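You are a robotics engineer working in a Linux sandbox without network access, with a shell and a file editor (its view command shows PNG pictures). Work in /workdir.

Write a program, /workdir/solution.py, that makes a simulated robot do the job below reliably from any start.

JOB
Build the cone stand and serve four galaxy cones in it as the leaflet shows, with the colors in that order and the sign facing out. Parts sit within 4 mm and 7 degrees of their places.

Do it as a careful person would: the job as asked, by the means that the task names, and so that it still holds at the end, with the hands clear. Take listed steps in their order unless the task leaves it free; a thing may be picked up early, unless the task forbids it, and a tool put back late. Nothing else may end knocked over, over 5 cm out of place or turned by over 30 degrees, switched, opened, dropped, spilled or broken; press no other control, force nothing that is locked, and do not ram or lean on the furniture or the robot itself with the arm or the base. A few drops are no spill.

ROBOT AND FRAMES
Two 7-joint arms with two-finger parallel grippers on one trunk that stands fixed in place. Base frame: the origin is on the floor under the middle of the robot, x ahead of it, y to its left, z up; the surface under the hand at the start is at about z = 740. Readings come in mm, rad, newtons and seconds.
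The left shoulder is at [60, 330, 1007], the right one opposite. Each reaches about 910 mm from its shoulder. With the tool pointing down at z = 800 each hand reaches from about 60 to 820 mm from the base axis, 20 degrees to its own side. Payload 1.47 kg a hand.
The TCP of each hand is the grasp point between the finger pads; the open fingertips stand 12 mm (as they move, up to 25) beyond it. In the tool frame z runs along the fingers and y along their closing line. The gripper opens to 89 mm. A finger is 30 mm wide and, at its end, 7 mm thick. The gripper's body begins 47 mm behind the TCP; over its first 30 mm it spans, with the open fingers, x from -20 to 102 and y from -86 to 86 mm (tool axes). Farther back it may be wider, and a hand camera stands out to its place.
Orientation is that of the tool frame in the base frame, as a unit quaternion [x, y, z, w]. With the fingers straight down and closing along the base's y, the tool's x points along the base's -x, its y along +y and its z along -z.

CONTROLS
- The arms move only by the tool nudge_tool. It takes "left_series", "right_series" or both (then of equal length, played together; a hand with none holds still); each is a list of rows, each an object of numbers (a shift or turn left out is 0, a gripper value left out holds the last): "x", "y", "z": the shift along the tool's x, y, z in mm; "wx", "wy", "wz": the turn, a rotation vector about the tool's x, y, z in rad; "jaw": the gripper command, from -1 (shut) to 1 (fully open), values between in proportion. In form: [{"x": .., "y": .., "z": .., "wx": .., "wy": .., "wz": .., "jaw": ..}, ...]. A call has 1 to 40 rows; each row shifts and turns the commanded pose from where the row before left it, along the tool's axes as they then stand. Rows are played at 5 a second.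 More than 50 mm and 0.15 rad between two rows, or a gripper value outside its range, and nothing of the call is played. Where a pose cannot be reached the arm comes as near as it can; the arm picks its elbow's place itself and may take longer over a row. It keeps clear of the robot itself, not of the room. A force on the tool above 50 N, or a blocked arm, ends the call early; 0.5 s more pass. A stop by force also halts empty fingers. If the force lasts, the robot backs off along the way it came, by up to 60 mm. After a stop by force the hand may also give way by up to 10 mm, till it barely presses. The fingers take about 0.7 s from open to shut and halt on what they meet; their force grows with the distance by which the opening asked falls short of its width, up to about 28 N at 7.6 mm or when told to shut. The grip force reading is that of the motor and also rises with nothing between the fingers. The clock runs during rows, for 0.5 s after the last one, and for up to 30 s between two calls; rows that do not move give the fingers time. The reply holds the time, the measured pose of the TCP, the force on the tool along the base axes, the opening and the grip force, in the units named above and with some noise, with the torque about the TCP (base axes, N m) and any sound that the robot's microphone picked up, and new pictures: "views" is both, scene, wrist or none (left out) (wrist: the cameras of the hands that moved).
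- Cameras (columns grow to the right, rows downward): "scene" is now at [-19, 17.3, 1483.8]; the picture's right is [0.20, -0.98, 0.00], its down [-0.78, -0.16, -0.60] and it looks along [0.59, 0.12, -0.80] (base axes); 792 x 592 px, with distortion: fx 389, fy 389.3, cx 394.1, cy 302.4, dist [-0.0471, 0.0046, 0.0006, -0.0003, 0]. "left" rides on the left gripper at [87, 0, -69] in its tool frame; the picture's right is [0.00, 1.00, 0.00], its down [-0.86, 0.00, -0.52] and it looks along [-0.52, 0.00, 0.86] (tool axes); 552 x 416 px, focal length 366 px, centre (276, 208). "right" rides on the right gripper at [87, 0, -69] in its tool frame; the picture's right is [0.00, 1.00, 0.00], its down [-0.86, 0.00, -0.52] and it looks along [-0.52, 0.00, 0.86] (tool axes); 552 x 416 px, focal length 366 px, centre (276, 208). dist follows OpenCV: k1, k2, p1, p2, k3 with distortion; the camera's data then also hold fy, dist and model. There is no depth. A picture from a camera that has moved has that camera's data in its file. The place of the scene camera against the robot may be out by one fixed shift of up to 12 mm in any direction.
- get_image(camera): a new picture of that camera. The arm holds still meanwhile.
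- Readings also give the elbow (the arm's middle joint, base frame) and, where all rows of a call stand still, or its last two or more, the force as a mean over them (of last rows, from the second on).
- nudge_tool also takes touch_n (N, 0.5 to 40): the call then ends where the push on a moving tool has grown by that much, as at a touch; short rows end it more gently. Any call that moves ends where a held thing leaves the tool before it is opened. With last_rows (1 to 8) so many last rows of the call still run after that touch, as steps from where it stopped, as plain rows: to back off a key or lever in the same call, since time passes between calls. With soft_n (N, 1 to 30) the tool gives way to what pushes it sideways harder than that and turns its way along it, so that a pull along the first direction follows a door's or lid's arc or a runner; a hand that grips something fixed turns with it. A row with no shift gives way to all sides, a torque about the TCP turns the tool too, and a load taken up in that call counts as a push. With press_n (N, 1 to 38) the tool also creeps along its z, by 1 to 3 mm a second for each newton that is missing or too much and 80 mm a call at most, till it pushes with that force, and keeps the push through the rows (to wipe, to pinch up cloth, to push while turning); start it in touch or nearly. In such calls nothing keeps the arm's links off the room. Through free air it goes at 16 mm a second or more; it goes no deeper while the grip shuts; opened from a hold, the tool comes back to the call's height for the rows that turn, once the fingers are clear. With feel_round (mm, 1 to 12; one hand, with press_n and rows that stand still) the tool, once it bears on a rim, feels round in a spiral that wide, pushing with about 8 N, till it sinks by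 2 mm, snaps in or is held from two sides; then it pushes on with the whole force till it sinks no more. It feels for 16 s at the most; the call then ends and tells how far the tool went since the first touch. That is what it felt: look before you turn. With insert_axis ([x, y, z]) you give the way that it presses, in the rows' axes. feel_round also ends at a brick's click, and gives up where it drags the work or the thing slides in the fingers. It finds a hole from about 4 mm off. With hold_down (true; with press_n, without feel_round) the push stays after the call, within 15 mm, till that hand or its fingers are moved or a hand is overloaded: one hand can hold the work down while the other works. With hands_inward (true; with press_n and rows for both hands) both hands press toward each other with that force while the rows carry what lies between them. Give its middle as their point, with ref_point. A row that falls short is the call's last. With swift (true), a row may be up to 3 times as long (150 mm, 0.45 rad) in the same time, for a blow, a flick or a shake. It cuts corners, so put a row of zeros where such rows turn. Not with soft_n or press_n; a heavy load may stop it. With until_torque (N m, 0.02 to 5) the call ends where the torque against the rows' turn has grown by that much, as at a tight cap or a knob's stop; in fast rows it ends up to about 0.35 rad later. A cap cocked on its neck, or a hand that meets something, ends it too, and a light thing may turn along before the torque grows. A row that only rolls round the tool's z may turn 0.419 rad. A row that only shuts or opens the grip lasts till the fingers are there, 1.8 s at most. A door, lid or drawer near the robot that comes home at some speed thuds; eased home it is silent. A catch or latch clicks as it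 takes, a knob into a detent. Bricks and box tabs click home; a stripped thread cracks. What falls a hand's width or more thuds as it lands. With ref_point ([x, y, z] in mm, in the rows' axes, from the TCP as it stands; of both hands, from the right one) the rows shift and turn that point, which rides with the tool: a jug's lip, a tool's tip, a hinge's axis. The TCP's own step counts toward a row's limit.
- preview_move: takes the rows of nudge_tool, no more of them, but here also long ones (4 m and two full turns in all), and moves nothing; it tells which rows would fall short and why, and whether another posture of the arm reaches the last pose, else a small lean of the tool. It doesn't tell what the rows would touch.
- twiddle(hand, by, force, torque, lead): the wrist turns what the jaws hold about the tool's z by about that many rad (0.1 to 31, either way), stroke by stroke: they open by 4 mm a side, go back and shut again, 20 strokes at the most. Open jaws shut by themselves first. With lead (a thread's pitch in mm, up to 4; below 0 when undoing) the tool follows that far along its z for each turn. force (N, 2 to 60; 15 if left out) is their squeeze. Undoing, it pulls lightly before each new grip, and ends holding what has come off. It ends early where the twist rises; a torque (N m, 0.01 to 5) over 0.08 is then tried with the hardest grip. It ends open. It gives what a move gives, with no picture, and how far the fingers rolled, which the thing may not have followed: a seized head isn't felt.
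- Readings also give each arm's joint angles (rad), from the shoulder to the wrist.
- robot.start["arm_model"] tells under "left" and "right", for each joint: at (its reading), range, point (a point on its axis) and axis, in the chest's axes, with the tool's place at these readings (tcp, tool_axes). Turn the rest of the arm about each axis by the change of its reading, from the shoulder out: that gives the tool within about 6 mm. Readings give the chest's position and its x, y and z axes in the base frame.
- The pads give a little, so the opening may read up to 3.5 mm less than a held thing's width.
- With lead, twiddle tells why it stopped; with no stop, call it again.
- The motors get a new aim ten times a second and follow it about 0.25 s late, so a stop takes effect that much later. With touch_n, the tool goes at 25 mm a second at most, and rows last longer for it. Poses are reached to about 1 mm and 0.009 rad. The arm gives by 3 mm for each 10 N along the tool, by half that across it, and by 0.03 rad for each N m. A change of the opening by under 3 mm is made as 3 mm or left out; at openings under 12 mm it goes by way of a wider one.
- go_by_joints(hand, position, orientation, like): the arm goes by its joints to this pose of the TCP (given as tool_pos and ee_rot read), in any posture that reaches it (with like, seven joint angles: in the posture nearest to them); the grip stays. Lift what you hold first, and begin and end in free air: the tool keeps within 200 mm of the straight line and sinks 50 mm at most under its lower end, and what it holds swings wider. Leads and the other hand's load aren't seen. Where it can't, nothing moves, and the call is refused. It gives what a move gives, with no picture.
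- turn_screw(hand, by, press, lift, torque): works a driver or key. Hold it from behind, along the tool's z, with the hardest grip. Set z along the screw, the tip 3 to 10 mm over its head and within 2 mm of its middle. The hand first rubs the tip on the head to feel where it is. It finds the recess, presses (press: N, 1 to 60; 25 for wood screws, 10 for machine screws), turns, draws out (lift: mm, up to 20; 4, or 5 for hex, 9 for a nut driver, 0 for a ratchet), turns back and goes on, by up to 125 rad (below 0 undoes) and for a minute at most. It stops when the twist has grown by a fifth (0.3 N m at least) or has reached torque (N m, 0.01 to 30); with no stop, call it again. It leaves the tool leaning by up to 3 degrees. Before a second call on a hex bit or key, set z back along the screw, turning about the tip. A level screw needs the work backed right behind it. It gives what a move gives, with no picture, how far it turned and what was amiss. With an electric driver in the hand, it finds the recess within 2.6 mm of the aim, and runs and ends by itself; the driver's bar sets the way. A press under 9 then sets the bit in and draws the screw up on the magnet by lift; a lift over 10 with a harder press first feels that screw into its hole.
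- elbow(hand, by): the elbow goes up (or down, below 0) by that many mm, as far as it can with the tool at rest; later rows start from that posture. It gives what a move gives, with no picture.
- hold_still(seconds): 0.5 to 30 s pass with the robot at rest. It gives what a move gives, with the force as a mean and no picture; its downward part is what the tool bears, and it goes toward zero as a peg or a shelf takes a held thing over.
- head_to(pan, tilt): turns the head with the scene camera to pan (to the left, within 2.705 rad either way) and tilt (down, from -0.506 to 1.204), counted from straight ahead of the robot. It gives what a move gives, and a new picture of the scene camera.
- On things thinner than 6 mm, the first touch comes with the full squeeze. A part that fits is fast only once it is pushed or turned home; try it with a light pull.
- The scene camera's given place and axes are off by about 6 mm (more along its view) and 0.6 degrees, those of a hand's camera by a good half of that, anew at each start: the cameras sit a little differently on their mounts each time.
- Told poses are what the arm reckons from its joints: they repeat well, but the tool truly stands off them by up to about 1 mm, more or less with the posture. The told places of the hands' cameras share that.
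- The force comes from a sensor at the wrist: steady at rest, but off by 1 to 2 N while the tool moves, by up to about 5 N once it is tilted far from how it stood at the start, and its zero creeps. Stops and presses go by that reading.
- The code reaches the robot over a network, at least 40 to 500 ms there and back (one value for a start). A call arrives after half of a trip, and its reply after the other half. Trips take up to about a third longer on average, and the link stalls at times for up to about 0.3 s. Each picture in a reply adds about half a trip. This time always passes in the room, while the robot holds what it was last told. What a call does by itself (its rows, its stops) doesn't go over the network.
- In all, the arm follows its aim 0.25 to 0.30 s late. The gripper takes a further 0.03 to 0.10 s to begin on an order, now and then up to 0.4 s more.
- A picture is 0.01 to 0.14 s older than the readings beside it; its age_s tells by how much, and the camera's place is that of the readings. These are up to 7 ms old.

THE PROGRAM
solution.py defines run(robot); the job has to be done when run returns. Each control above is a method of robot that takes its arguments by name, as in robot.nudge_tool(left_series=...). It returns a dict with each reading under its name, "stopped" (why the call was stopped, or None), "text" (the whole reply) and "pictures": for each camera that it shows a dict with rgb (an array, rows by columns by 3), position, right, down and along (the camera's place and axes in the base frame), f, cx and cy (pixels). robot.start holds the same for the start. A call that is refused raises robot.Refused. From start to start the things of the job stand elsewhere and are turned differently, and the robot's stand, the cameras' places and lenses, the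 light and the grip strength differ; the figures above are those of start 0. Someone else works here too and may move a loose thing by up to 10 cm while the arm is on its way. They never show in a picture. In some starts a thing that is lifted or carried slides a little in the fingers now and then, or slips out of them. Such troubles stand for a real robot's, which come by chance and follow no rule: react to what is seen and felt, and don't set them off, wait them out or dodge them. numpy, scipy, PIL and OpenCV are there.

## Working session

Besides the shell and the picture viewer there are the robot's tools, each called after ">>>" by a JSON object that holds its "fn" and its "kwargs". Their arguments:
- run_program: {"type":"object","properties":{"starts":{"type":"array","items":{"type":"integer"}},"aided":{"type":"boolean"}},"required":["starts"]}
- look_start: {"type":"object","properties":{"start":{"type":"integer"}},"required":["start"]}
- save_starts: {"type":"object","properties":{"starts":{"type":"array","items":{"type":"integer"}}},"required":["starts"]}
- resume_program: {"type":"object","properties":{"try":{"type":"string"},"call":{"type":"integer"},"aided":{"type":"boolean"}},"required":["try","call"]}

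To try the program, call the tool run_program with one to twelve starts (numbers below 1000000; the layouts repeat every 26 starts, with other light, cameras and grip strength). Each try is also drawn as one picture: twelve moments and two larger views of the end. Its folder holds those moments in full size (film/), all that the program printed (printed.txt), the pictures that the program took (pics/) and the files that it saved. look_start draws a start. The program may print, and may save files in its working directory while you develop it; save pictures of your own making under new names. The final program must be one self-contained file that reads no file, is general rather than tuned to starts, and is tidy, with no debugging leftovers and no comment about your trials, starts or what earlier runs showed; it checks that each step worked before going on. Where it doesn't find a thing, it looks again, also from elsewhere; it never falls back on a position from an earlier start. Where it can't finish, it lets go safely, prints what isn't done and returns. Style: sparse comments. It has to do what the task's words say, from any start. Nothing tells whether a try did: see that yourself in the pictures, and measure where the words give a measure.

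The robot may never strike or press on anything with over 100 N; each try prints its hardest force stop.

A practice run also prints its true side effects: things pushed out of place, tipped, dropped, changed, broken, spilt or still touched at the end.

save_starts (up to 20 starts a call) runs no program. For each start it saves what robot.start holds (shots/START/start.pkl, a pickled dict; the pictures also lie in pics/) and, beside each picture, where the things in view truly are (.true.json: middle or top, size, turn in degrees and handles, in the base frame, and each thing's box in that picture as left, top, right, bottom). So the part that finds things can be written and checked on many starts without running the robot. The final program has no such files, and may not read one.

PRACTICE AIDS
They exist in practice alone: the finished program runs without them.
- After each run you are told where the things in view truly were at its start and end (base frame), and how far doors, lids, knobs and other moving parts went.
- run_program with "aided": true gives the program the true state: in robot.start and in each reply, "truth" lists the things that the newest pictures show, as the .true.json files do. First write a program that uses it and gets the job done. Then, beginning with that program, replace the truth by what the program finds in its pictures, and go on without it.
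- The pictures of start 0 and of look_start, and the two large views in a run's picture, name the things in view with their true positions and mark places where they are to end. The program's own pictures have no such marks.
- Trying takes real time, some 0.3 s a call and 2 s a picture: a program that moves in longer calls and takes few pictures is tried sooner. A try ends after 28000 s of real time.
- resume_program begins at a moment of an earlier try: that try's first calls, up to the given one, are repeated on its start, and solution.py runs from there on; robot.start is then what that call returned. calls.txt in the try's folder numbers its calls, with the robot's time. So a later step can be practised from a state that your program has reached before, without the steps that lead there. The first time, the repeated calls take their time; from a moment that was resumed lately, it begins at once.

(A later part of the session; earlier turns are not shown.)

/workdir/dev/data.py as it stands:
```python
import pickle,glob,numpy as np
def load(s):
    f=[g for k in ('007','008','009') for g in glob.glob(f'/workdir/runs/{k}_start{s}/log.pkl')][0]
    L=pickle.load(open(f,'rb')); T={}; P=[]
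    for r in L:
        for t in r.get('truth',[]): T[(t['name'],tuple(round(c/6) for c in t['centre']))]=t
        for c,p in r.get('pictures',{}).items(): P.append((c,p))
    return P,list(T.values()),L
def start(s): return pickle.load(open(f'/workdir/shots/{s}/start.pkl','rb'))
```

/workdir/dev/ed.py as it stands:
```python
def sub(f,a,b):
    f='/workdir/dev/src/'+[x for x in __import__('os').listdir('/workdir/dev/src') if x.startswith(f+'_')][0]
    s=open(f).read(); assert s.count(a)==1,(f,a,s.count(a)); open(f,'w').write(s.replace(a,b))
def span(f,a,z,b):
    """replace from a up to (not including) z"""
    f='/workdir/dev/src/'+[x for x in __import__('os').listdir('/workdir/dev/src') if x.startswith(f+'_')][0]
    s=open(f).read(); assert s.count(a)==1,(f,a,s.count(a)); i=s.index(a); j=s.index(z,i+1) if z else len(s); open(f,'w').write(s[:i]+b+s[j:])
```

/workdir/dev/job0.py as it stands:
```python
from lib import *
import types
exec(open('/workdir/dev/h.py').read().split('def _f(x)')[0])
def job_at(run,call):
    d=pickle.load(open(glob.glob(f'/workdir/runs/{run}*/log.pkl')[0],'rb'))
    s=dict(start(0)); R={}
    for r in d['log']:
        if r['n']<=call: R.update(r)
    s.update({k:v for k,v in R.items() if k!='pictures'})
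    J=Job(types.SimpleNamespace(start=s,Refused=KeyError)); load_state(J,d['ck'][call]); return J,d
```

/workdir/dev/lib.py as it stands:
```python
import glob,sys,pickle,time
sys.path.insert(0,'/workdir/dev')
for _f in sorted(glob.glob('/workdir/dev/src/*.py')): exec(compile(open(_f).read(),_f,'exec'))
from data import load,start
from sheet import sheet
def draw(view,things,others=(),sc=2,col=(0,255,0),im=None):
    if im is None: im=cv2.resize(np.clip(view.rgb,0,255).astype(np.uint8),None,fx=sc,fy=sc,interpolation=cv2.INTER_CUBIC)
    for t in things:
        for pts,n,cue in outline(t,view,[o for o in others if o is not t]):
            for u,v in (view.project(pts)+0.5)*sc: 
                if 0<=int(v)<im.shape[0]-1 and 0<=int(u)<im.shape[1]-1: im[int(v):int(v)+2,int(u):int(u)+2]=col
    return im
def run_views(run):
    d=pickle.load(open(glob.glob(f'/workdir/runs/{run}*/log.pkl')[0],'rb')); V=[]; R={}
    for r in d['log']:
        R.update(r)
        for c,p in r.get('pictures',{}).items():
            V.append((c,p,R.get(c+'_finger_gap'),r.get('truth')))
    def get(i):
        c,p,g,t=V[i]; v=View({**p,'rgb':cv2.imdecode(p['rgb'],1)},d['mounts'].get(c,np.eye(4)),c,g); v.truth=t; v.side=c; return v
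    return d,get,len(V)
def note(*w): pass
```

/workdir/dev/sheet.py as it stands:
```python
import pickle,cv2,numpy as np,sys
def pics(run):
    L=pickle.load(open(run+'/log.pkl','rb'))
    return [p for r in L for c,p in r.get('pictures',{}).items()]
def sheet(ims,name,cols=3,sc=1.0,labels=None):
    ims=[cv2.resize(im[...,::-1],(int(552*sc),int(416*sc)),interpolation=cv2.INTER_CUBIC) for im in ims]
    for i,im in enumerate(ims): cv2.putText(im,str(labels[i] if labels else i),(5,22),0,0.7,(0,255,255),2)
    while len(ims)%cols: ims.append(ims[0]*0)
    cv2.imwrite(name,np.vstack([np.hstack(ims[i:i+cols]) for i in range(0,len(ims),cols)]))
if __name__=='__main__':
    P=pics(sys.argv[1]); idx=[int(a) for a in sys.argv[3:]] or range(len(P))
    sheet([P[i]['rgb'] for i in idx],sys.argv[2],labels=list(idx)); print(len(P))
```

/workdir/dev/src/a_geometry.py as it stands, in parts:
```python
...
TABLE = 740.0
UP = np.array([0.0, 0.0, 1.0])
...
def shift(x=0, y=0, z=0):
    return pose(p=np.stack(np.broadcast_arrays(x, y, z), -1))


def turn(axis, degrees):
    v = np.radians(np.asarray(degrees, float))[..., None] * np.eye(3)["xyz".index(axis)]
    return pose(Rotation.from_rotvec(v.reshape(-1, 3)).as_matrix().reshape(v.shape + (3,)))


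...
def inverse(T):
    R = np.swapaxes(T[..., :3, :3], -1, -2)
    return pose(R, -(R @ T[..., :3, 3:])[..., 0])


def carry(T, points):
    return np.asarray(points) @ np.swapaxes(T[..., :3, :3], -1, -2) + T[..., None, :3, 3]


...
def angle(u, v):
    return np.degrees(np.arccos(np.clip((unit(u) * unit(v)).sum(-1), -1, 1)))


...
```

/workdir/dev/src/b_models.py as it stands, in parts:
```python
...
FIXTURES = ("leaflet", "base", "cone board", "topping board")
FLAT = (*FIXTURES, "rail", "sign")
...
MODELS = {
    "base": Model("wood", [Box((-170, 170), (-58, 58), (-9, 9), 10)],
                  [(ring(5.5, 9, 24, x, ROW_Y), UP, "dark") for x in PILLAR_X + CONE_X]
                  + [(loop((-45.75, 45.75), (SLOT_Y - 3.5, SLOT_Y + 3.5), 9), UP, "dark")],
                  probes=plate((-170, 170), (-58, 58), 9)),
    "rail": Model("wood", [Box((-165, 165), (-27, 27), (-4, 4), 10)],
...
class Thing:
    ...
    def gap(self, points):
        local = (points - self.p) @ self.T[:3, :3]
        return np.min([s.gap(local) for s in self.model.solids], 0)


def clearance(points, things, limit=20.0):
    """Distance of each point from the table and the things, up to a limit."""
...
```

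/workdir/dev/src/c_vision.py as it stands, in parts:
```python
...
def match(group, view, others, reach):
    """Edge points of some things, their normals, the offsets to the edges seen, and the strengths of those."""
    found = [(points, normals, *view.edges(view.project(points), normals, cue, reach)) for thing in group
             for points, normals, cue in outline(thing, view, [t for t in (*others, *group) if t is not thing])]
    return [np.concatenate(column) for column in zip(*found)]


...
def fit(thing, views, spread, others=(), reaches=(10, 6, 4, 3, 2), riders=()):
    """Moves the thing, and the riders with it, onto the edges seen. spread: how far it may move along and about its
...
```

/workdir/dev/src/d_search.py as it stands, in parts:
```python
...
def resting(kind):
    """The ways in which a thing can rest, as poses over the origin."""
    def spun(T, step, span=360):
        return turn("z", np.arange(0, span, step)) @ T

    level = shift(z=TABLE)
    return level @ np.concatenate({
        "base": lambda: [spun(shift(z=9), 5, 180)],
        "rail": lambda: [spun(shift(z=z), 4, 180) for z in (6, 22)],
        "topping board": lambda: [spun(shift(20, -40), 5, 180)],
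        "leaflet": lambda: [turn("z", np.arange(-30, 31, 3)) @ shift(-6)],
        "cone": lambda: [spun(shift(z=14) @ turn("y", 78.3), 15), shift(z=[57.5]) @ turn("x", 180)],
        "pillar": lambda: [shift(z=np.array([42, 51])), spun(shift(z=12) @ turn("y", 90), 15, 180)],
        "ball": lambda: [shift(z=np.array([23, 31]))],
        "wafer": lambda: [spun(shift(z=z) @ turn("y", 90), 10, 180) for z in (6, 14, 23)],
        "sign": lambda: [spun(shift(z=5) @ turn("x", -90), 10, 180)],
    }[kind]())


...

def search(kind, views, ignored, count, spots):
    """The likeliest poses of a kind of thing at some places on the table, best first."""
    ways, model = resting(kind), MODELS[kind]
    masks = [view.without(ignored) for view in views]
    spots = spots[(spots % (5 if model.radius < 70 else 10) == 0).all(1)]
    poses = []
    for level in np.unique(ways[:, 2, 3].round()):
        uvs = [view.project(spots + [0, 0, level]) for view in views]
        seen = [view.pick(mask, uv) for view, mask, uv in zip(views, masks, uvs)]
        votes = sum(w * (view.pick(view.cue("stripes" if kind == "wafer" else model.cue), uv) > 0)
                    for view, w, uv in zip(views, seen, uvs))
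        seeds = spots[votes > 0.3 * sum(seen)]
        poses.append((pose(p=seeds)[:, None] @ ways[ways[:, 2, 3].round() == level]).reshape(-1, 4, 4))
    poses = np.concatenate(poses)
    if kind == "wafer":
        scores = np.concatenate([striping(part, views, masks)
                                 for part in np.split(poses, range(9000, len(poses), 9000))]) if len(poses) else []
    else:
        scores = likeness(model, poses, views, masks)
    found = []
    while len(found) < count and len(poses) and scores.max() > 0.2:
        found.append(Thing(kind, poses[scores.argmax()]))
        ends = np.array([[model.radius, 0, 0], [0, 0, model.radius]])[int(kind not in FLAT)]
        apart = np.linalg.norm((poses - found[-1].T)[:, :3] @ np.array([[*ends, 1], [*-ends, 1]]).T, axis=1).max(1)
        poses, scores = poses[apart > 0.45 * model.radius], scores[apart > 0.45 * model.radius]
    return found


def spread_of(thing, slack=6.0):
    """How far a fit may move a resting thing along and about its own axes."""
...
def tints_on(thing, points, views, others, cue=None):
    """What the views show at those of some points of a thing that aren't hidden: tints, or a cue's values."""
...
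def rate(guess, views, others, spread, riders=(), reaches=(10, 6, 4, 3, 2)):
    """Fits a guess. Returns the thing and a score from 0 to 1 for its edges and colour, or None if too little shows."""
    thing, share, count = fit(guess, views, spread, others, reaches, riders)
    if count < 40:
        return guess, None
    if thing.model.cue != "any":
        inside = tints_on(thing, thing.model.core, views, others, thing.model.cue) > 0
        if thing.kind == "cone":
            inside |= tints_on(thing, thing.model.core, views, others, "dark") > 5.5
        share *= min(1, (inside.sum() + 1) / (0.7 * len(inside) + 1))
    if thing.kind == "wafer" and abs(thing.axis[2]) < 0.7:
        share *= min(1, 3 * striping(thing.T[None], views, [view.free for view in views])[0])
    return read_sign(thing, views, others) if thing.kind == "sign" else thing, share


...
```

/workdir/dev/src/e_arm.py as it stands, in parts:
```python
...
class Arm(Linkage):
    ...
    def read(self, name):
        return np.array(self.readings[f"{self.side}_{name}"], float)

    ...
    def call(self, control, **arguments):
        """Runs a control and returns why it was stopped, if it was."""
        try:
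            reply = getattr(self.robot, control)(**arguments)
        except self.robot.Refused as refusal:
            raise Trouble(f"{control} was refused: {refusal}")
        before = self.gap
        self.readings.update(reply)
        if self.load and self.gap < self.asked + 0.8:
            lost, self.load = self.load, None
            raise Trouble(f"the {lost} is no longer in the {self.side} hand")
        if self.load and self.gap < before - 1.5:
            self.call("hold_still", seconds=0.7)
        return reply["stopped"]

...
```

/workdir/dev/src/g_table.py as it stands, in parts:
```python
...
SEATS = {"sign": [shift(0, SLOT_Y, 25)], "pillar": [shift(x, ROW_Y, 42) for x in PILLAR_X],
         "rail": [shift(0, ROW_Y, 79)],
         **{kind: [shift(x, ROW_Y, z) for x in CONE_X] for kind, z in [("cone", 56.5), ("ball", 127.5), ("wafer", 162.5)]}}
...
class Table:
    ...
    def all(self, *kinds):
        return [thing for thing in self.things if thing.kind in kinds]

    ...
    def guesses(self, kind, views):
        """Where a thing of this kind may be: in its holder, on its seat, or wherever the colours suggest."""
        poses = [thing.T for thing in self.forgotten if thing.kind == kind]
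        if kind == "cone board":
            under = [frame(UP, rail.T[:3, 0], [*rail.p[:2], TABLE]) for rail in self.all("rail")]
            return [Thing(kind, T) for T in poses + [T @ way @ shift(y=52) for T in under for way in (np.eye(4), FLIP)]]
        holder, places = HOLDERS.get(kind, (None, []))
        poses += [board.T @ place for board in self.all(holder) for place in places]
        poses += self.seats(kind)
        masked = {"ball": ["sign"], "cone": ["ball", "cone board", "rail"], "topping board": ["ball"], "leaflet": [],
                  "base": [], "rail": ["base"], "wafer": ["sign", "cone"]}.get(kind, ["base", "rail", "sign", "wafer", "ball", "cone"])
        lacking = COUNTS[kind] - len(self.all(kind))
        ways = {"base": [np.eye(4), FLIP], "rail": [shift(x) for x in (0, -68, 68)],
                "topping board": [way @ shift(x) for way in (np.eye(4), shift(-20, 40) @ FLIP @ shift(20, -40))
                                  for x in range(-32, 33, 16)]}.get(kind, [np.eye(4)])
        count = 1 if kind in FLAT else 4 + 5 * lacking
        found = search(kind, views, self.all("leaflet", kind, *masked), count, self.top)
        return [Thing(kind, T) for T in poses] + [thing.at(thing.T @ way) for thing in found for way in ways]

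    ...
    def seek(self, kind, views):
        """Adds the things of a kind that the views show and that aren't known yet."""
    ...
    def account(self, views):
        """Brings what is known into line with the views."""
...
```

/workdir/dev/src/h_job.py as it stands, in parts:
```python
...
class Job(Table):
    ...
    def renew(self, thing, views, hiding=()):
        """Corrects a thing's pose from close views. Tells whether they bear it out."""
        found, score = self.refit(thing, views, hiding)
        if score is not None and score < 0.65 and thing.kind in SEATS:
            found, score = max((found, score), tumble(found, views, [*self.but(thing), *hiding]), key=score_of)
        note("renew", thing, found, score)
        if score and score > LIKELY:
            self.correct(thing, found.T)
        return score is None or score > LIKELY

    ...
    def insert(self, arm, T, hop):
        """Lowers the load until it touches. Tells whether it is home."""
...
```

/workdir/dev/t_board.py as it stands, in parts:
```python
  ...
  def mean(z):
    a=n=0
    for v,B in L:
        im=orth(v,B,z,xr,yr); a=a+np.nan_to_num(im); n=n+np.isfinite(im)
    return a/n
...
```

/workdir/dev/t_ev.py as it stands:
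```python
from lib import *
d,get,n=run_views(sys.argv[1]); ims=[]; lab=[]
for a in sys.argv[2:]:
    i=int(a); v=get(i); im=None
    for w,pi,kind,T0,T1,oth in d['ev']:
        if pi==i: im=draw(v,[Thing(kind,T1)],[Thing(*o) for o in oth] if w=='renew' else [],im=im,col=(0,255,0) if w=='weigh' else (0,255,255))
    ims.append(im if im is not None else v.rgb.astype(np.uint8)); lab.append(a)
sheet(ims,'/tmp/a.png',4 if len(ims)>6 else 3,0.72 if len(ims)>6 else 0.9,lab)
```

```bash
cd /workdir/dev; export OMP_NUM_THREADS=1 OPENBLAS_NUM_THREADS=1; cat > t_tmp.py <<'E'
from job0 import *
ims=[];lab=[]
for run,call,ps in (('036_start31',119,(27,28,29)),('036_start37',121,(27,28,29)),('036_start40',150,(34,35,36))):
    J,d=job_at(run,call); _,get,n=run_views(run)
    for i in ps:
        ims.append(draw(get(i),J.all('sign'),[],col=(0,255,0))); lab.append(f'{run[-2:]} {i}')
sheet(ims,'/tmp/a.png',3,0.9,lab)
E
python3 t_tmp.py; cat src/c_vision.py
```

```text
# ---------------------------------------------------------------- pictures

class View:
    """A picture with its camera. mount is the camera's true place in the frame of its told place."""

    def __init__(self, picture, mount, side=None, gap=None):
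        self.told = frame(picture["along"], picture["right"], picture["position"])
        self.tool, self.side, self.gap = self.told @ inverse(CAMERA), side, gap
        self.f = np.array([picture["f"], picture.get("fy", picture["f"])])
        self.centre = np.array([picture["cx"], picture["cy"]]) - 0.5
        rgb = np.ascontiguousarray(picture["rgb"], np.uint8)
        if picture.get("dist") is not None:
            K = np.array([[self.f[0], 0, self.centre[0]], [0, self.f[1], self.centre[1]], [0, 0, 1]])
            rgb = cv2.undistort(rgb, K, np.array(picture["dist"], float))
        self.rgb = cv2.GaussianBlur(rgb.astype(np.float32), (0, 0), 0.6)
        self.size = np.array(rgb.shape[1::-1])
        log = np.log(cv2.GaussianBlur(self.rgb, (0, 0), 0.8) + 4)
        tints = np.dstack([log[..., 0] - log[..., 1], log[..., 1] - log[..., 2], log[..., 1]])
        self.tints = tints - self.table_tint(tints)
        self.maps = {}
        self.remount(mount)

    @staticmethod
    def table_tint(tints):
        samples, usual = tints[::4, ::4].reshape(-1, 3), np.array([0.23, 0.44, 4.97])
        mode = usual
        for _ in range(8):
            w = np.exp(-0.5 * (((samples - mode) / [0.05, 0.07, 0.3]) ** 2).sum(1))
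            mode = (w @ samples + 100 * usual) / (w.sum() + 100)
        return mode.astype(np.float32)

    def remount(self, mount):
        """Sets the camera's place, and the mask of where the fingers don't cover the picture."""
        self.T = self.told @ mount
        mask = np.zeros(self.size[::-1], np.uint8)
        if self.gap is not None:
            for box in finger_boxes(self.gap)[:8]:
                corners = self.project(carry(self.tool, box.corners))
                cv2.fillConvexPoly(mask, cv2.convexHull(corners.astype(np.int32)), 1)
            rough = np.allclose(mount, np.eye(4))
            mask = cv2.dilate(mask, cv2.getStructuringElement(cv2.MORPH_ELLIPSE, (41, 41) if rough else (11, 11)))
        mask[:3], mask[-3:], mask[:, :3], mask[:, -3:] = 1, 1, 1, 1
        self.free = (1 - mask).astype(np.float32)

    def without(self, things):
        """The mask of what is in view, less the things."""
        mask = np.zeros(self.size[::-1], np.uint8)
        for thing in things:
            for solid in thing.model.shown or thing.model.solids:
                corners = np.clip(self.project(carry(thing.T, solid.corners)), -2e4, 2e4)
                cv2.fillConvexPoly(mask, cv2.convexHull(corners.astype(np.int32)), 1)
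        return self.free * (1 - cv2.dilate(mask, np.ones((5, 5), np.uint8)))

    def project(self, points):
        local = (points - self.T[:3, 3]) @ self.T[:3, :3]
        return local[..., :2] / np.maximum(local[..., 2:], 5.0) * self.f + self.centre

    def project_poses(self, T, points):
        """The points of a thing at each of many poses, as complex pixel places."""
        local = (inverse(self.T) @ T)[:, :3].reshape(-1, 4) @ np.c_[points, np.ones(len(points))].T
        x, y, z = local.astype(np.float32).reshape(len(T), 3, -1).transpose(1, 0, 2)
        scale, f, centre = 1 / np.maximum(z, 5), self.f.tolist(), self.centre.tolist()
        return x * scale * f[0] + centre[0] + 1j * (y * scale * f[1] + centre[1])

    def ray(self, uv):
        d = (np.asarray(uv, float) - self.centre) / self.f
        return unit(np.concatenate([d, np.ones(d.shape[:-1] + (1,))], -1) @ self.T[:3, :3].T)

    def on_level(self, uv, z):
        d, eye = self.ray(uv), self.T[:3, 3]
        return eye + d * ((z - eye[2]) / np.minimum(d[..., 2:], -1e-3))

    def pick(self, image, uv):
        u, v = np.moveaxis(np.clip(np.rint(uv), 0, self.size - 1).astype(int), -1, 0)
        return image[v, u]

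    def cue(self, name):
        """A map that is above 0 on the named material, and about 1 where that is plain."""
        if name not in self.maps:
            a, b, light = np.moveaxis(self.tints, -1, 0)
            red = a - 0.35 * b
            terms = {
                "cone": lambda: [(b + 0.5 * a - 0.34) / 0.12, (0.15 - red - 0.1 * np.minimum(light, 0)) / 0.06],
                "wood": lambda: [(red - 0.07 * np.maximum(light, -0.8) - 0.085) / 0.05, (b + 0.32) / 0.1,
                                 (0.38 - b) / 0.08, (0.36 - red) / 0.06],
                "ball": lambda: [np.maximum(np.minimum(-b - 0.26, -light - 0.35), np.minimum(-b - 0.3, red - 0.12))
                                 / 0.12],
                "metal": lambda: [(-b - 0.13) / 0.08, (0.06 - red) / 0.05, (light + 0.75) / 0.2],
                "paper": lambda: [(-b - 0.08) / 0.08, (0.04 - red) / 0.05, (light + 0.25) / 0.2],
                "sign": lambda: [np.maximum(self.cue("paper"), self.cue("ball"))],
                "cap": lambda: [(red - 0.12) / 0.06, (b + 0.25) / 0.1],
                "stripes": lambda: [cv2.dilate(cv2.morphologyEx(light, cv2.MORPH_BLACKHAT, np.ones((7, 7))),
                                               np.ones((9, 9))) / 0.12 - 1],
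                "dark": lambda: [-light / 0.4],
                "light": lambda: [light / 0.4],
            }[name]()
            self.maps[name] = np.min(terms, 0).astype(np.float32)
        return self.maps[name]

    def hidden(self, points, things):
        """Which points lie behind one of the things."""
        rays = unit(self.T[:3, 3] - points)
        steps = np.r_[2:30:3.0, 30:90:5.0, 90:300:14.0]
        steps = steps[steps < np.linalg.norm(self.T[:3, 3] - points, axis=1).min() - 20]
        if not len(steps):
            return np.zeros(len(points), bool)
        return (clearance(points[:, None] + rays[:, None] * steps[:, None], things, 2.0) < 0).any(1)

    def agrees(self, other, thing):
        """Whether a thing in this picture shows at the very same pixels in another."""
        mask = cv2.erode(self.free - self.without([thing]), np.ones((9, 9))) > 0
        lights = [np.log(view.rgb.sum(2) + 30) for view in (self, other)]
        a, b = [cv2.GaussianBlur(light, (0, 0), 1) - cv2.GaussianBlur(light, (0, 0), 2.7) for light in lights]
        scores = [unit(a[mask]) @ unit(np.roll(b, rows, 0)[mask]) for rows in range(-18, 19, 3)]
        return scores[6] >= max(*scores, 0.3)

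    def edges(self, uv, normals, cue, reach):
        """Offset along each normal to the likeliest edge, and that edge's strength."""
        s = np.arange(-reach - 4, reach + 4.1, 0.5)
        at = (uv[:, None] + normals[:, None] * s[:, None]).astype(np.float32)
        rgb = cv2.remap(self.rgb, at, None, cv2.INTER_LINEAR, borderMode=cv2.BORDER_REPLICATE)
        free = cv2.remap(self.free, at, None, cv2.INTER_NEAREST)
        slope = np.linalg.norm(rgb[:, 2:] - rgb[:, :-2], axis=2)
        k = np.arange(7, len(s) - 7)
        peak = (slope[:, k - 1] >= slope[:, k - 2]) & (slope[:, k - 1] > slope[:, k])
        strength = np.tanh(slope[:, k - 1] / (0.12 * rgb[:, k].mean(2) + 4))
        if cue != "any":
            c = cv2.remap(self.cue(cue), at, None, cv2.INTER_LINEAR, borderMode=cv2.BORDER_REPLICATE)
            if cue in ("dark", "light"):
                strength = np.sqrt(strength) * np.clip((c[:, k - 4] - c[:, k + 4]) / 0.7, 0, 1)
            else:
                c = np.clip(c, -1.5, 1.5)
                inner, outer = (c[:, k - 3] + c[:, k - 6]) / 2, (c[:, k + 3] + c[:, k + 6]) / 2
                strength = np.maximum(np.sqrt(strength) * np.clip((inner - outer) / 1.4, 0, 1),
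                                      0.6 * strength * (inner > 0) * (outer > -0.5))
        strength = strength * peak * free[:, k]
        best = (strength * np.exp(-0.5 * (s[k] / (0.8 * reach)) ** 2)).argmax(1)
        rows = np.arange(len(uv))
        before, here, after = (slope[rows, k[best] - 1 + i] for i in (-1, 0, 1))
        fine = 0.25 * (before - after) / np.minimum(before - 2 * here + after, -1e-6)
        return s[k[best]] + np.clip(fine, -0.25, 0.25), strength[rows, best]


def trace(points, view, step=3.0):
    """Evenly spaced points along the convex outline of some points, with outward normals in the picture."""
    uv = view.project(points)
    order = cv2.convexHull(uv.astype(np.float32), returnPoints=False)[:, 0]
    order = np.r_[order, order[0]]
    sides = np.diff(uv[order], axis=0)
    ends = np.r_[0, np.cumsum(np.linalg.norm(sides, axis=1))]
    normals = unit(sides[:, ::-1] * [1, -1])
    at = np.arange(step / 2, ends[-1], max(step, ends[-1] / 400))
    i = np.clip(np.searchsorted(ends, at) - 1, 0, len(sides) - 1)
    depth = np.maximum((points[order] - view.T[:3, 3]) @ view.T[:3, 2], 5.0)
    t = (at - ends[i]) / np.maximum(ends[i + 1] - ends[i], 1e-9)
    t = (t * depth[i] / (t * depth[i] + (1 - t) * depth[i + 1]))[:, None]
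    return points[order[i]] * (1 - t) + points[order[i + 1]] * t, normals[i], uv[order]


def outline(thing, view, others=()):
    """The thing's edges that this view should show, as (points, normals, cue) groups."""
    model, groups = thing.model, []
    if not view.pick(view.free, view.project(carry(thing.T, model.core))).any():
        return []
    pieces = [trace(carry(thing.T, s.corners), view) for s in model.shown]
    for i, (points, normals, _) in enumerate(pieces):
        uv, keep = view.project(points) + normals, np.ones(len(points), bool)
        for j, (_, _, hull) in enumerate(pieces):
            if i != j:
                outward = np.diff(hull, axis=0)[:, ::-1] * [1, -1]
                keep &= ((uv[:, None] - hull[:-1]) * outward).sum(2).max(1) > 0
        groups.append((points[keep], normals[keep], model.edge))
    for rim, normal, cue in model.rims:
        rim = carry(thing.T, rim)
        if angle(thing.T[:3, :3] @ normal, view.T[:3, 3] - rim.mean(0)) < 78:
            points, normals, _ = trace(rim, view, 2.0 if cue == "dark" else 3.0)
            empty = clearance(points, others if cue == "dark" else (), 2.0) > 1.5 * (cue == "dark")
            groups.append((points[empty], normals[empty], cue))
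    visible = []
    for points, normals, cue in groups:
        keep = view.pick(view.free, view.project(points)) > 0
        if keep.any():
            keep[keep] = ~view.hidden(points[keep], others)
        if keep.any():
            visible.append((points[keep], normals[keep], cue))
    return visible


def match(group, view, others, reach):
    """Edge points of some things, their normals, the offsets to the edges seen, and the strengths of those."""
    found = [(points, normals, *view.edges(view.project(points), normals, cue, reach)) for thing in group
             for points, normals, cue in outline(thing, view, [t for t in (*others, *group) if t is not thing])]
    return [np.concatenate(column) for column in zip(*found)]


NUDGES = np.array([twist(d) for d in np.eye(6) * 1e-4])


def fit(thing, views, spread, others=(), reaches=(10, 6, 4, 3, 2), riders=()):
    """Moves the thing, and the riders with it, onto the edges seen. spread: how far it may move along and about its
    own axes (mm, degrees). Returns the fitted thing, the share of the edge points in view that were found, and how
    many are in view."""
    T, prior = thing.T, 1 / np.r_[spread[:3], np.radians(spread[3:]), 0.4] ** 2
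    for reach in reaches:
        group, rows = [part.at(T @ inverse(thing.T) @ part.T) for part in (thing, *riders)], []
        for view in views:
            found = match(group, view, others, reach)
            if found:
                points, normals, offset, strength = found
                nudged = view.project(carry(T @ NUDGES @ inverse(T), points)) - view.project(points)
                rows.append(np.c_[(nudged * normals).sum(2).T * 1e4, np.ones(len(points)), offset, strength,
                                  np.full(len(points), min(0.3, 40 / len(points)))])
        if not rows:
            return thing, 0.0, 0
        rows = np.vstack(rows)
        J, (offset, strength, weight) = rows[:, :7], rows[:, 7:].T
        drift, step = np.r_[untwist(inverse(thing.T) @ T), 0], np.zeros(7)
        for scale in np.linspace(reach, max(0.6, reach / 5), 5):
            w = weight * strength / (1 + ((offset - J @ step) / scale) ** 2) ** 2 / max(0.7, reach / 3) ** 2
            step = np.linalg.solve(J.T @ (J * w[:, None]) + np.diag(prior), J.T @ (w * offset) - prior * drift)
        T = T @ twist(step)
    return thing.at(T), np.mean((np.abs(offset - J @ step) < 1.3) & (strength > 0.25)), len(rows)


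def calibrate(base, views):
    """The camera's mount and the base's pose that explain the base's edges in all of one hand's views."""
    sights = []
    for view in views:
        seen, share, count = fit(base, [view], (8, 8, 8, 1.5, 1.5, 2), reaches=(14, 10, 6, 4, 3, 2))
        if share > 0.6 and count > 300:
            points, normals, offset, strength = match([seen], view, (), 2)
            good = strength > 0.25
            target = ((view.project(points) * normals).sum(1) + offset)[good]
            sights.append((view, carry(inverse(seen.T), points[good]), normals[good], target))
    if len(sights) < 3:
        raise Stuck("a hand camera could not be checked against the base")
    spread = np.r_[5, 5, 0.5, 1e-3, 1e-3, 0.05, 3, 3, 6, [0.01] * 3, 0.5, ([0.4] * 3 + [6e-4] * 3) * len(sights)]

    def errors(x):
        d, out = x * spread, [x]
        for i, (view, local, normals, target) in enumerate(sights):
            camera = view.told @ twist(d[13 + 6 * i:19 + 6 * i]) @ twist(d[6:12])
            points = carry(inverse(camera) @ base.T @ twist(d[:6]), local)
            miss = ((points[:, :2] / points[:, 2:] * view.f + view.centre) * normals).sum(1) + d[12] - target
            out.append(miss / np.sqrt(1 + np.abs(miss) / 0.5) / 0.6)
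        return np.concatenate(out)

    d = least_squares(errors, np.zeros(len(spread))).x * spread
    return twist(d[6:12]), base.T @ twist(d[:6])
```

View /tmp/a.png

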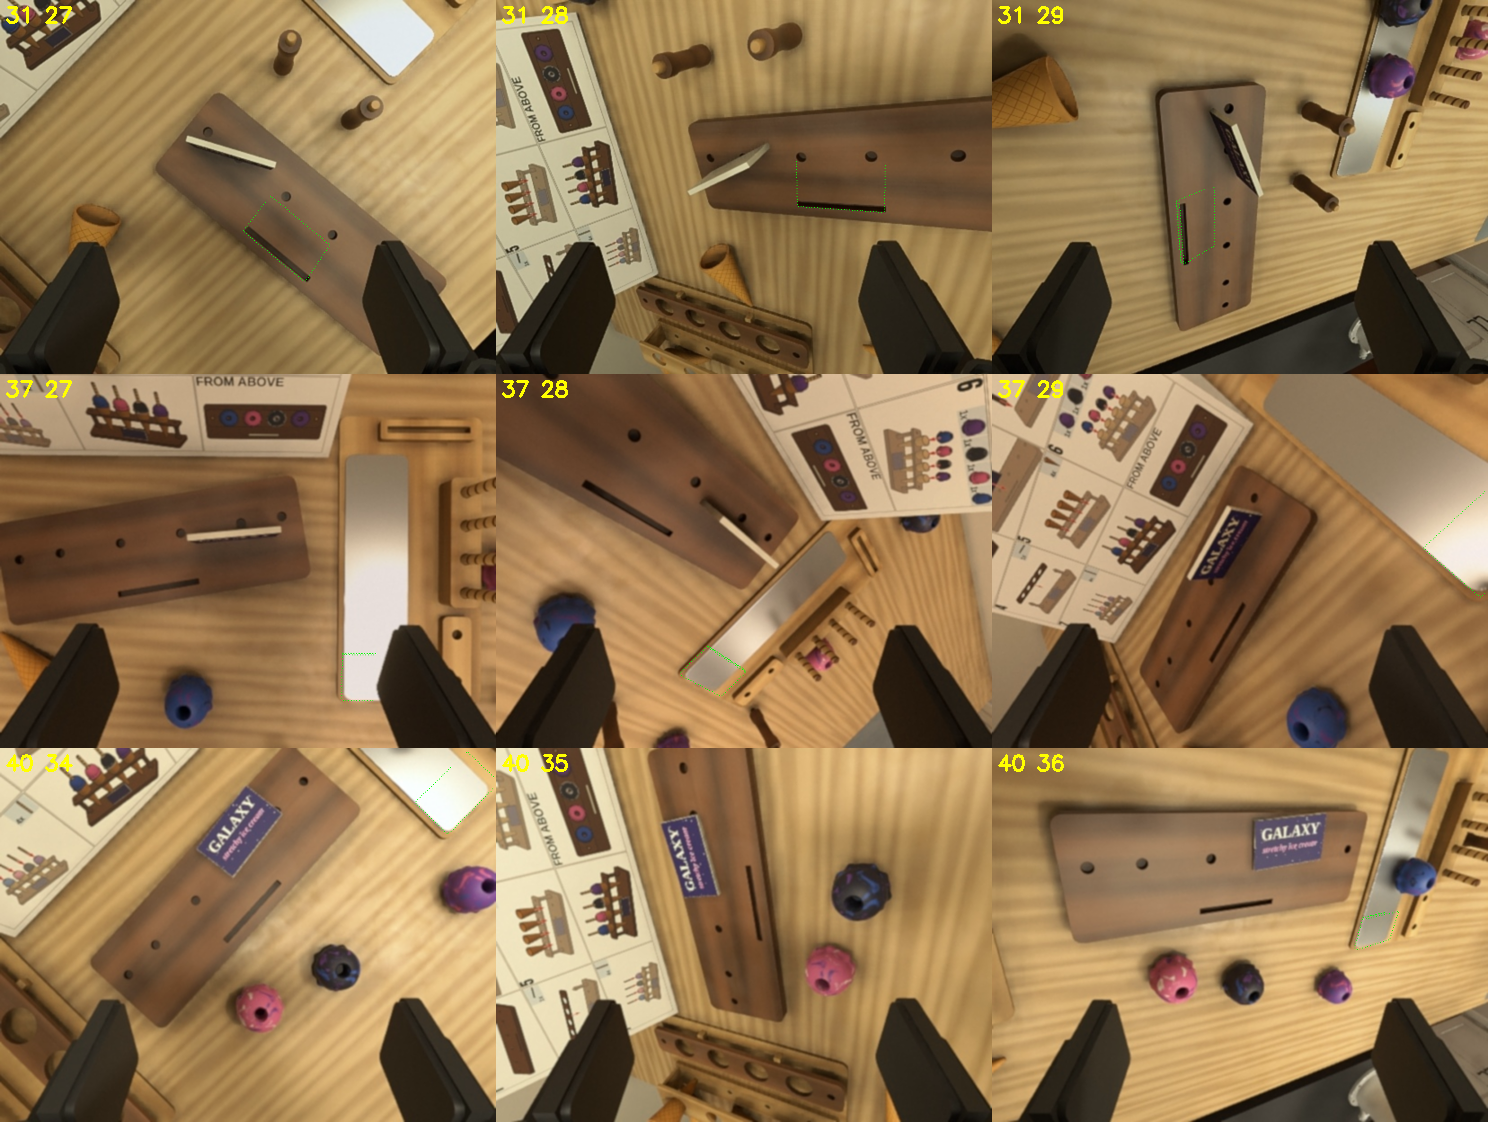

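```bash
cd /workdir/runs; for d in 02[5-9]* 03[0-5]*; do if [ -f $d/notes.txt ] && ! grep -q DROP $d/notes.txt; then n=$(grep -c " plan " $d/notes.txt); echo "$d takes=$n $(grep -E 'no longer in the|has swung|keeps sliding' $d/notes.txt | sed -E 's/\] trouble the//; s/is no longer in the//; s/ hand//; s/ p[0-9]+ [0-9]+s//' | tr '\n' ';' | cut -c1-150)"; fi; done
```

```text
025_start0 takes=18 [107 sign  right;[242 cone  left;[568 wafer  right;
025_start1 takes=19 
026_start29 takes=28 [359 cone  left;[587 cone has swung in the;
026_start32 takes=31 
027_start32 takes=0 
028_start32 takes=0 
029_start2 takes=0 
029_start29 takes=0 
029_start32 takes=0 
030_start2 takes=15 
030_start29 takes=25 [621 black ball  left;
030_start32 takes=12 
031_start32 takes=0 
032_start2 takes=4 
033_start32 takes=0 
034_start32 takes=2 
035_start30 takes=13 
035_start31 takes=0 
035_start34 takes=13 
035_start35 takes=0 
035_start37 takes=0 
035_start40 takes=0 
035_start41 takes=16 [452 blue ball  left;[487 blue ball  left;
035_start43 takes=0 
035_start44 takes=5 
035_start45 takes=0 
035_start49 takes=0 
035_start51 takes=0 
```

```bash
cd /workdir/dev; export OMP_NUM_THREADS=1 OPENBLAS_NUM_THREADS=1; python3 t_ev.py 036_start35 29 31 32 33 34 35 36 37; grep -E "^\[(1[1-6][0-9]) " /workdir/runs/036_start35/notes.txt | cut -c1-170
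```

```text
[117 p28 216s] tumble sign [793.8, -225.0, 777.5] d[-2.4, -7.5, 9.0] 171.8deg 0.98 err[1.8, 0.0, 0.5] tilt14.0/13
[117 p28 216s] tumble sign [746.6, -163.2, 743.6] d[0.9, -3.6, -1.9] 0.8deg None err?
[117 p28 216s] seek sign@[794, -225, 778]^[-0.2, 0.13, 0.97] 0.95
[117 p28 216s] step 
[117 p28 216s] plan sign@[794, -225, 778]^[-0.2, 0.13, 0.97] 0 True 4.51 right 6.00
[128 p30 250s] renew sign [793.2, -224.7, 778.0] d[-0.6, 0.3, 0.5] 0.4deg 0.99 err[1.2, 0.3, 1.0] tilt13.6/13
[133 p31 255s] renew sign [793.0, -224.9, 778.1] d[-0.2, -0.2, 0.0] 0.3deg 0.99 err[1.0, 0.1, 1.1] tilt13.4/13
[137 p31 262s] gripped sign@[793, -225, 778]^[-0.19, 0.13, 0.97] 27.10 0 6.00 6.00
[143 p33 269s] weigh sign [791.7, -225.3, 833.4] d[1.5, -3.1, -9.2] 10.6deg 0.75 err[1.7, -2.3, -8.6] tilt20.6/13
[147 p34 284s] weigh sign [527.6, 243.3, 807.8] d[1.3, -0.0, -0.8] 0.5deg 0.71 err[1.6, 0.3, -9.2] tilt0.8/11
[147 p34 284s] stand base [531.0, 202.5, 749.4] d[-0.1, 0.7, -0.0] 0.0deg 0.97 252 err[0.0, 0.5, 0.4] tilt0.1/0
[152 p34 293s] insert sign [0.0, 0.0] -2.14 True [0.3, 0.7, 0.6]
[163 p37 309s] renew sign [526.2, 243.9, 774.6] d[0.3, -1.0, 2.1] 1.6deg 0.75 err[0.2, -0.1, -4.4] tilt1.3/7
[163 p37 309s] step 
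[163 p37 309s] plan pillar@[604, -309, 783] 0 True 1.99 right 21.95
```

View /tmp/a.png

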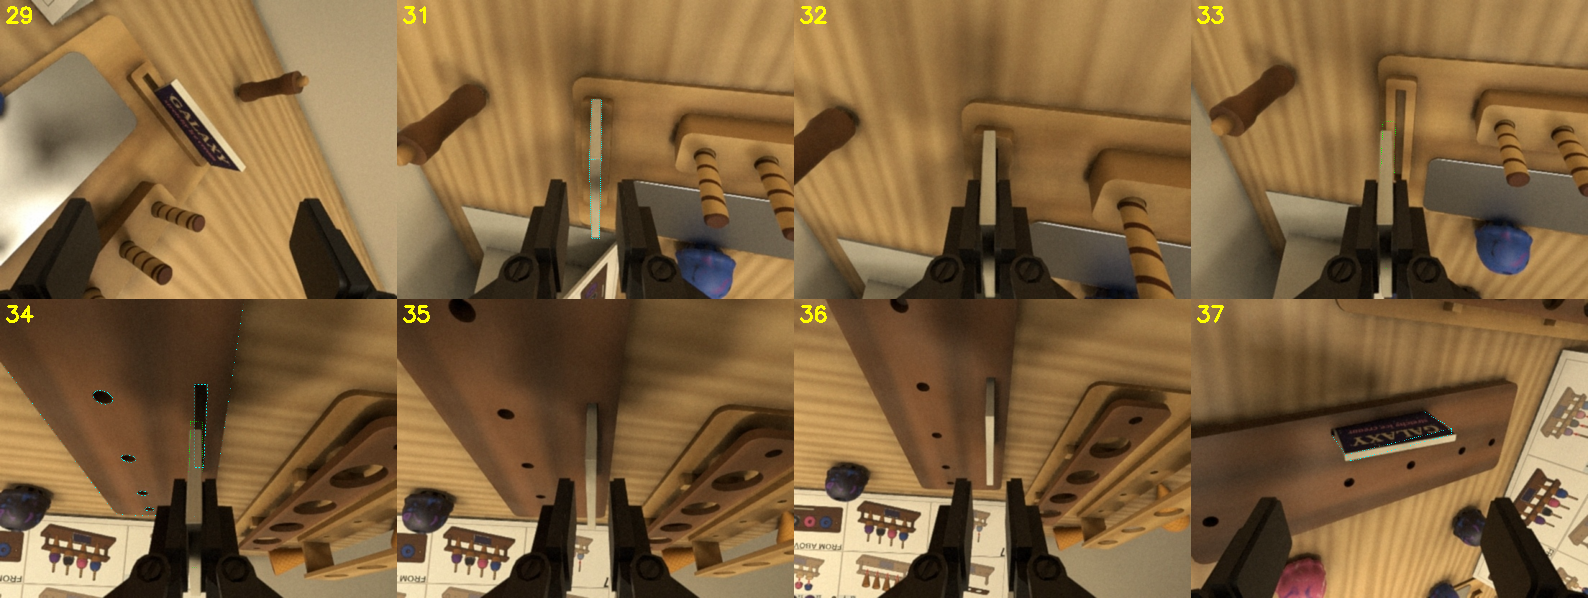

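```bash
cd /workdir/dev; export OMP_NUM_THREADS=1 OPENBLAS_NUM_THREADS=1; cat ed.py lib.py t_stock.py | head -120
```

```text
def sub(f,a,b):
    f='/workdir/dev/src/'+[x for x in __import__('os').listdir('/workdir/dev/src') if x.startswith(f+'_')][0]
    s=open(f).read(); assert s.count(a)==1,(f,a,s.count(a)); open(f,'w').write(s.replace(a,b))
def span(f,a,z,b):
    """replace from a up to (not including) z"""
    f='/workdir/dev/src/'+[x for x in __import__('os').listdir('/workdir/dev/src') if x.startswith(f+'_')][0]
    s=open(f).read(); assert s.count(a)==1,(f,a,s.count(a)); i=s.index(a); j=s.index(z,i+1) if z else len(s); open(f,'w').write(s[:i]+b+s[j:])
import glob,sys,pickle,time
sys.path.insert(0,'/workdir/dev')
for _f in sorted(glob.glob('/workdir/dev/src/*.py')): exec(compile(open(_f).read(),_f,'exec'))
from data import load,start
from sheet import sheet
def draw(view,things,others=(),sc=2,col=(0,255,0),im=None):
    if im is None: im=cv2.resize(np.clip(view.rgb,0,255).astype(np.uint8),None,fx=sc,fy=sc,interpolation=cv2.INTER_CUBIC)
    for t in things:
        for pts,n,cue in outline(t,view,[o for o in others if o is not t]):
            for u,v in (view.project(pts)+0.5)*sc: 
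                if 0<=int(v)<im.shape[0]-1 and 0<=int(u)<im.shape[1]-1: im[int(v):int(v)+2,int(u):int(u)+2]=col
    return im
def run_views(run):
    d=pickle.load(open(glob.glob(f'/workdir/runs/{run}*/log.pkl')[0],'rb')); V=[]; R={}
    for r in d['log']:
        R.update(r)
        for c,p in r.get('pictures',{}).items():
            V.append((c,p,R.get(c+'_finger_gap'),r.get('truth')))
    def get(i):
        c,p,g,t=V[i]; v=View({**p,'rgb':cv2.imdecode(p['rgb'],1)},d['mounts'].get(c,np.eye(4)),c,g); v.truth=t; v.side=c; return v
    return d,get,len(V)
def note(*w): pass
from t_search import *
import lib, multiprocessing as mp
class Rb:
    def __init__(s,st): s.start=st
def one(s):
    if '_' in s or s=='018':
        d,get,n=run_views(s); V=[get(i) for i in range(22)]; T=list({(t['name'],tuple(t['centre'])):t for r in d['log'][:76] for t in r.get('truth',[])}.values())
    else: V,T=views(int(s),range(14))
    t0=time.time(); tb=Table(Rb(start(0))); L=[]; lib.note=lambda *w:L.append(w)
    tb.things=search("leaflet",V,[],1,area=((600,1000),(-300,500))); V=V[1:]
    tb.account(V); out=f'{s} {time.time()-t0:.0f}s miss{tb.missing()}'
    try: tb.read_leaflet(V); out+=f' {"".join(c[:2] for c in tb.order)} {L[-1][2]:.2f}'
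    except Exception as e: out+=' '+repr(e)
    last=None
    for w in L:
        if w[0]=='check': out+=f' lf{w[3] or 0:.2f}'
        if w[0]!='seek': continue
        t=w[1]; nm={'cone':'waffle','ball':f'{t.colour} ice','base':'stand base'}.get(t.kind,t.kind)
        c=[np.linalg.norm(t.p-x['centre']) for x in T if nm in x['name']]; e=min(c,default=0)
        if w[2]>SURE/2: out+=(f' {t.kind[:2]}' if t.kind!=last else '')+f' {w[2]*100:.0f}'+(f'!{e:.0f}' if e>3.5 and t.kind!='wafer' else ''); last=t.kind
    return out,[(t.kind,t.T,t.colour) for t in tb.things]
if __name__=='__main__':
    names=sys.argv[1:] or [str(i) for i in range(26)]+['018','020_start2','020_start10','020_start12','020_start13']; R={}
    for s,(o,W) in zip(names,mp.Pool(2).imap(one,names)): print(o,flush=True); R[s]=W
    if len(names)>20: pickle.dump(R,open('stock.pkl','wb'))
```

```bash
cd /workdir/dev; export OMP_NUM_THREADS=1 OPENBLAS_NUM_THREADS=1; cat > /tmp/e.py <<'E'
import sys; sys.path.insert(0,'/workdir/dev')
from ed import *
sub('d','''        "pillar": lambda: [shift(z=np.array([42, 51])), spun(shift(z=12) @ turn("y", 90), 15, 180)],
        "ball": lambda: [shift(z=np.array([23, 31]))],
        "wafer": lambda: [spun(shift(z=z) @ turn("y", 90), 10, 180) for z in (6, 14, 23)],
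        "sign": lambda: [spun(shift(z=5) @ turn("x", -90), 10, 180)],
''','''        "pillar": lambda: [shift(z=[42]), spun(shift(z=12) @ turn("y", 90), 15, 180)],
        "ball": lambda: [shift(z=[23])],
        "wafer": lambda: [spun(shift(z=z) @ turn("y", 90), 10, 180) for z in (6, 14)],
        "sign": lambda: [spun(shift(z=4) @ turn("x", -90), 10, 180), spun(shift(z=26), 10, 180)],
''')
sub('d','''def search(kind, views, ignored, count, spots):
    """The likeliest poses of a kind of thing at some places on the table, best first."""''','''def ledges(spots, things):
    """Those of some places on the table that are bare, and the places over them on top of some level things."""
    tops = [spots]
    for thing in things:
        for box in thing.model.solids:
            above = spots + UP * (thing.p[2] + box.high[2] - TABLE).round()
            tops.append(above[box.gap(carry(inverse(thing.T), above + UP * (TABLE - 1))) < 0])
    tops = np.vstack(tops)
    return tops[clearance(tops + UP * (TABLE + 1.5), things) > 0]


def search(kind, views, ignored, count, spots):
    """The likeliest poses of a kind of thing at some places on or over the table, best first."""''')
sub('d','''    spots = spots[(spots % (5 if model.radius < 70 else 10) == 0).all(1)]''','''    spots = spots[(spots[:, :2] % (5 if model.radius < 70 else 10) == 0).all(1)]''')
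sub('d','''    if count < 40:
        return guess, None
''','''    if count < 40:
        return guess, None
    if np.mean(clearance(carry(thing.T, thing.model.core), others, 2.0) < 0) > 0.5:
        return guess, 0.0
''')
span('g','''        masked = {"ball"''','''        lacking =''','''        masked = {"ball": ["sign"], "cone": ["ball", "cone board", "rail"], "topping board": ["ball"], "rail": ["base"],
                  "wafer": ["sign", "cone"], "sign": ["ball"], "pillar": ["base", *SEATS]}.get(kind, [])
''')
span('g','''        count = 1 if kind in FLAT''','''        return [Thing(kind, T) for T in poses] + [thing.at''','''        count = 1 if MODELS[kind].radius > 100 else 4 + 5 * lacking
        spots = self.top if kind in FIXTURES else ledges(self.top, self.all("rail", *FIXTURES[1:]))
        found = search(kind, views, self.all("leaflet", kind, *masked), count, spots)
''')
sub('h','''score < 0.65 and thing.kind in SEATS''','''score < (0.88 if thing.kind == "sign" else 0.65) and thing.kind in SEATS''')
E
python3 /tmp/e.py; cat > t_lost.py <<'E'
"""replays take_stock's first account after each lost load: t_lost.py RUN..."""
from job0 import *
import lib,re,multiprocessing as mp
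def cases(run):
    out=[]
    for f in sorted(glob.glob(f'/workdir/runs/{run}*/notes.txt')):
        name=f.split('/')[-2]; L=open(f).read().splitlines()
        for i,l in enumerate(L):
            m=re.match(r'\[(\d+) p(\d+) .*trouble the (\w+ )?(\w+) is no longer in the',l)
            if m and i+1<len(L) and ' step' in L[i+1]: out.append((name,int(m[1]),int(m[2]),m[4]))
    return out
def one(c):
    name,call,p,kind=c
    J,d=job_at(name,call); _,get,n=run_views(name); V=[get(i) for i in range(p+1,min(p+4,n))]
    if not V: return f'{c} no views'
    L=[]; g=Job.seek.__globals__; g['note']=lambda *w:L.append(w); t0=time.time(); old=J.all(kind)
    J.account(V); new=[t for t in J.all(kind) if t not in old]
    nm={'cone':'waffle','ball':'ice'}.get(kind,kind); tr=[x for v in V for x in v.truth or [] if nm in x['name'] and all(np.linalg.norm(o.p-x['centre'])>12 for o in old)]
    s=f'{name} {call} p{p} {kind} {time.time()-t0:.0f}s true {[(x["centre"],x["tilt"]) for x in tr[:1]]} '
    s+=' '.join(f'FOUND {t.p.round().tolist()} t{angle(t.axis,UP):.0f}' for t in new)+' | '+' '.join(f'{w[1].p.round().astype(int).tolist()}{w[2]:.2f}' for w in L if w[0]=='seek' and w[2]>0.3 and w[1].kind==kind)
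    return s
if __name__=='__main__':
    C=[c for r in sys.argv[1:] for c in cases(r)]
    for s in mp.Pool(2).imap(one,C): print(s,flush=True)
E
python3 t_lost.py 036 035
```

```text
036_start31 105 p26 sign 6s true [([560.0, 118.0, 784.0], 0)] FOUND [673.0, -107.0, 753.0] t90 | [673, -107, 753]0.87
036_start35 107 p25 sign 17s true [([792.0, -225.0, 777.0], 13)] FOUND [794.0, -225.0, 778.0] t14 | [794, -225, 778]0.95
036_start35 188 p41 pillar 20s true [([734.0, 55.0, 751.0], 90)] FOUND [736.0, 55.0, 751.0] t90 | [736, 55, 751]0.80
036_start37 107 p26 sign 16s true [([674.0, 100.0, 784.0], 0)] FOUND [673.0, 100.0, 784.0] t1 | [673, 100, 784]0.99
036_start40 102 p25 sign 17s true [([800.0, -215.0, 772.0], 11)] FOUND [802.0, -215.0, 772.0] t8 | [802, -215, 772]0.96
036_start40 138 p33 sign 9s true [([662.0, 45.0, 761.0], 90)] FOUND [663.0, 46.0, 762.0] t93 | [663, 46, 762]0.91
035_start41 452 p89 ball 2s true [([542.0, -223.0, 771.0], 0)] FOUND [543.0, -223.0, 772.0] t2 | [543, -223, 772]0.87
035_start41 487 p95 ball 2s true [([633.0, -68.0, 763.0], 116)] FOUND [636.0, -69.0, 767.0] t18 | [636, -69, 767]0.53
```

```bash
cd /workdir/dev; export OMP_NUM_THREADS=1 OPENBLAS_NUM_THREADS=1; cat > t_tmp.py <<'E'
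from job0 import *
J,d=job_at('036_start31',105); _,get,n=run_views('036_start31'); V=[get(i) for i in (27,28,29)]
G=J.guesses('sign',V); ims=[None]*3
for g in G:
    t,s=rate(g,V,J.things,spread_of(g)); print(g.p.round(),angle(g.axis,UP).round(),t.p.round(),s,len(tints_on(t,t.model.core,V,J.things))/40, fit(t,V,spread_of(t),J.things)[1:])
    if s and s>0.6: ims=[draw(v,[t],J.things,im=i) for v,i in zip(V,ims)]
sheet(ims,'/tmp/a.png',3,0.9,['a','b','c'])
E
python3 t_tmp.py
```

```text
[ 797. -166.  772.] 0.0 [ 797. -166.  772.] None 0.0 (0.0, 0)
[447. 162. 774.] 0.0 [447. 158. 773.] 0.004634068392457654 2.625 (np.float64(0.3813813813813814), 333)
[ 685. -110.  753.] 90.0 [ 684. -109.  753.] 0.5777777777777777 0.725 (np.float64(0.5357142857142857), 56)
[ 675. -105.  753.] 90.0 [ 677. -104.  753.] 0.8958333333333334 0.8 (np.float64(0.8958333333333334), 48)
[ 690. -105.  753.] 90.0 [ 688. -106.  753.] 0.6808510638297872 0.7 (np.float64(0.723404255319149), 47)
[670. -80. 775.] 0.0 [672. -79. 775.] 0.5648854961832062 0.85 (np.float64(0.6466165413533834), 133)
[680. -95. 753.] 90.0 [680. -95. 753.] 0.5362318840579711 0.675 (np.float64(0.5), 40)
[ 670. -115.  753.] 90.0 [ 667. -113.  753.] 0.4666666666666667 0.55 (np.float64(0.5), 34)
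[ 680. -105.  753.] 90.0 [ 680. -105.  753.] 0.575 0.7 (np.float64(0.5588235294117647), 68)
[ 520. -105.  753.] 90.0 [ 520. -110.  753.] 0.4413793103448276 2.0 (np.float64(0.43956043956043955), 182)
[ 595. -105.  753.] 90.0 [ 595. -108.  753.] 0.47619047619047616 1.125 (np.float64(0.5542168674698795), 83)
```

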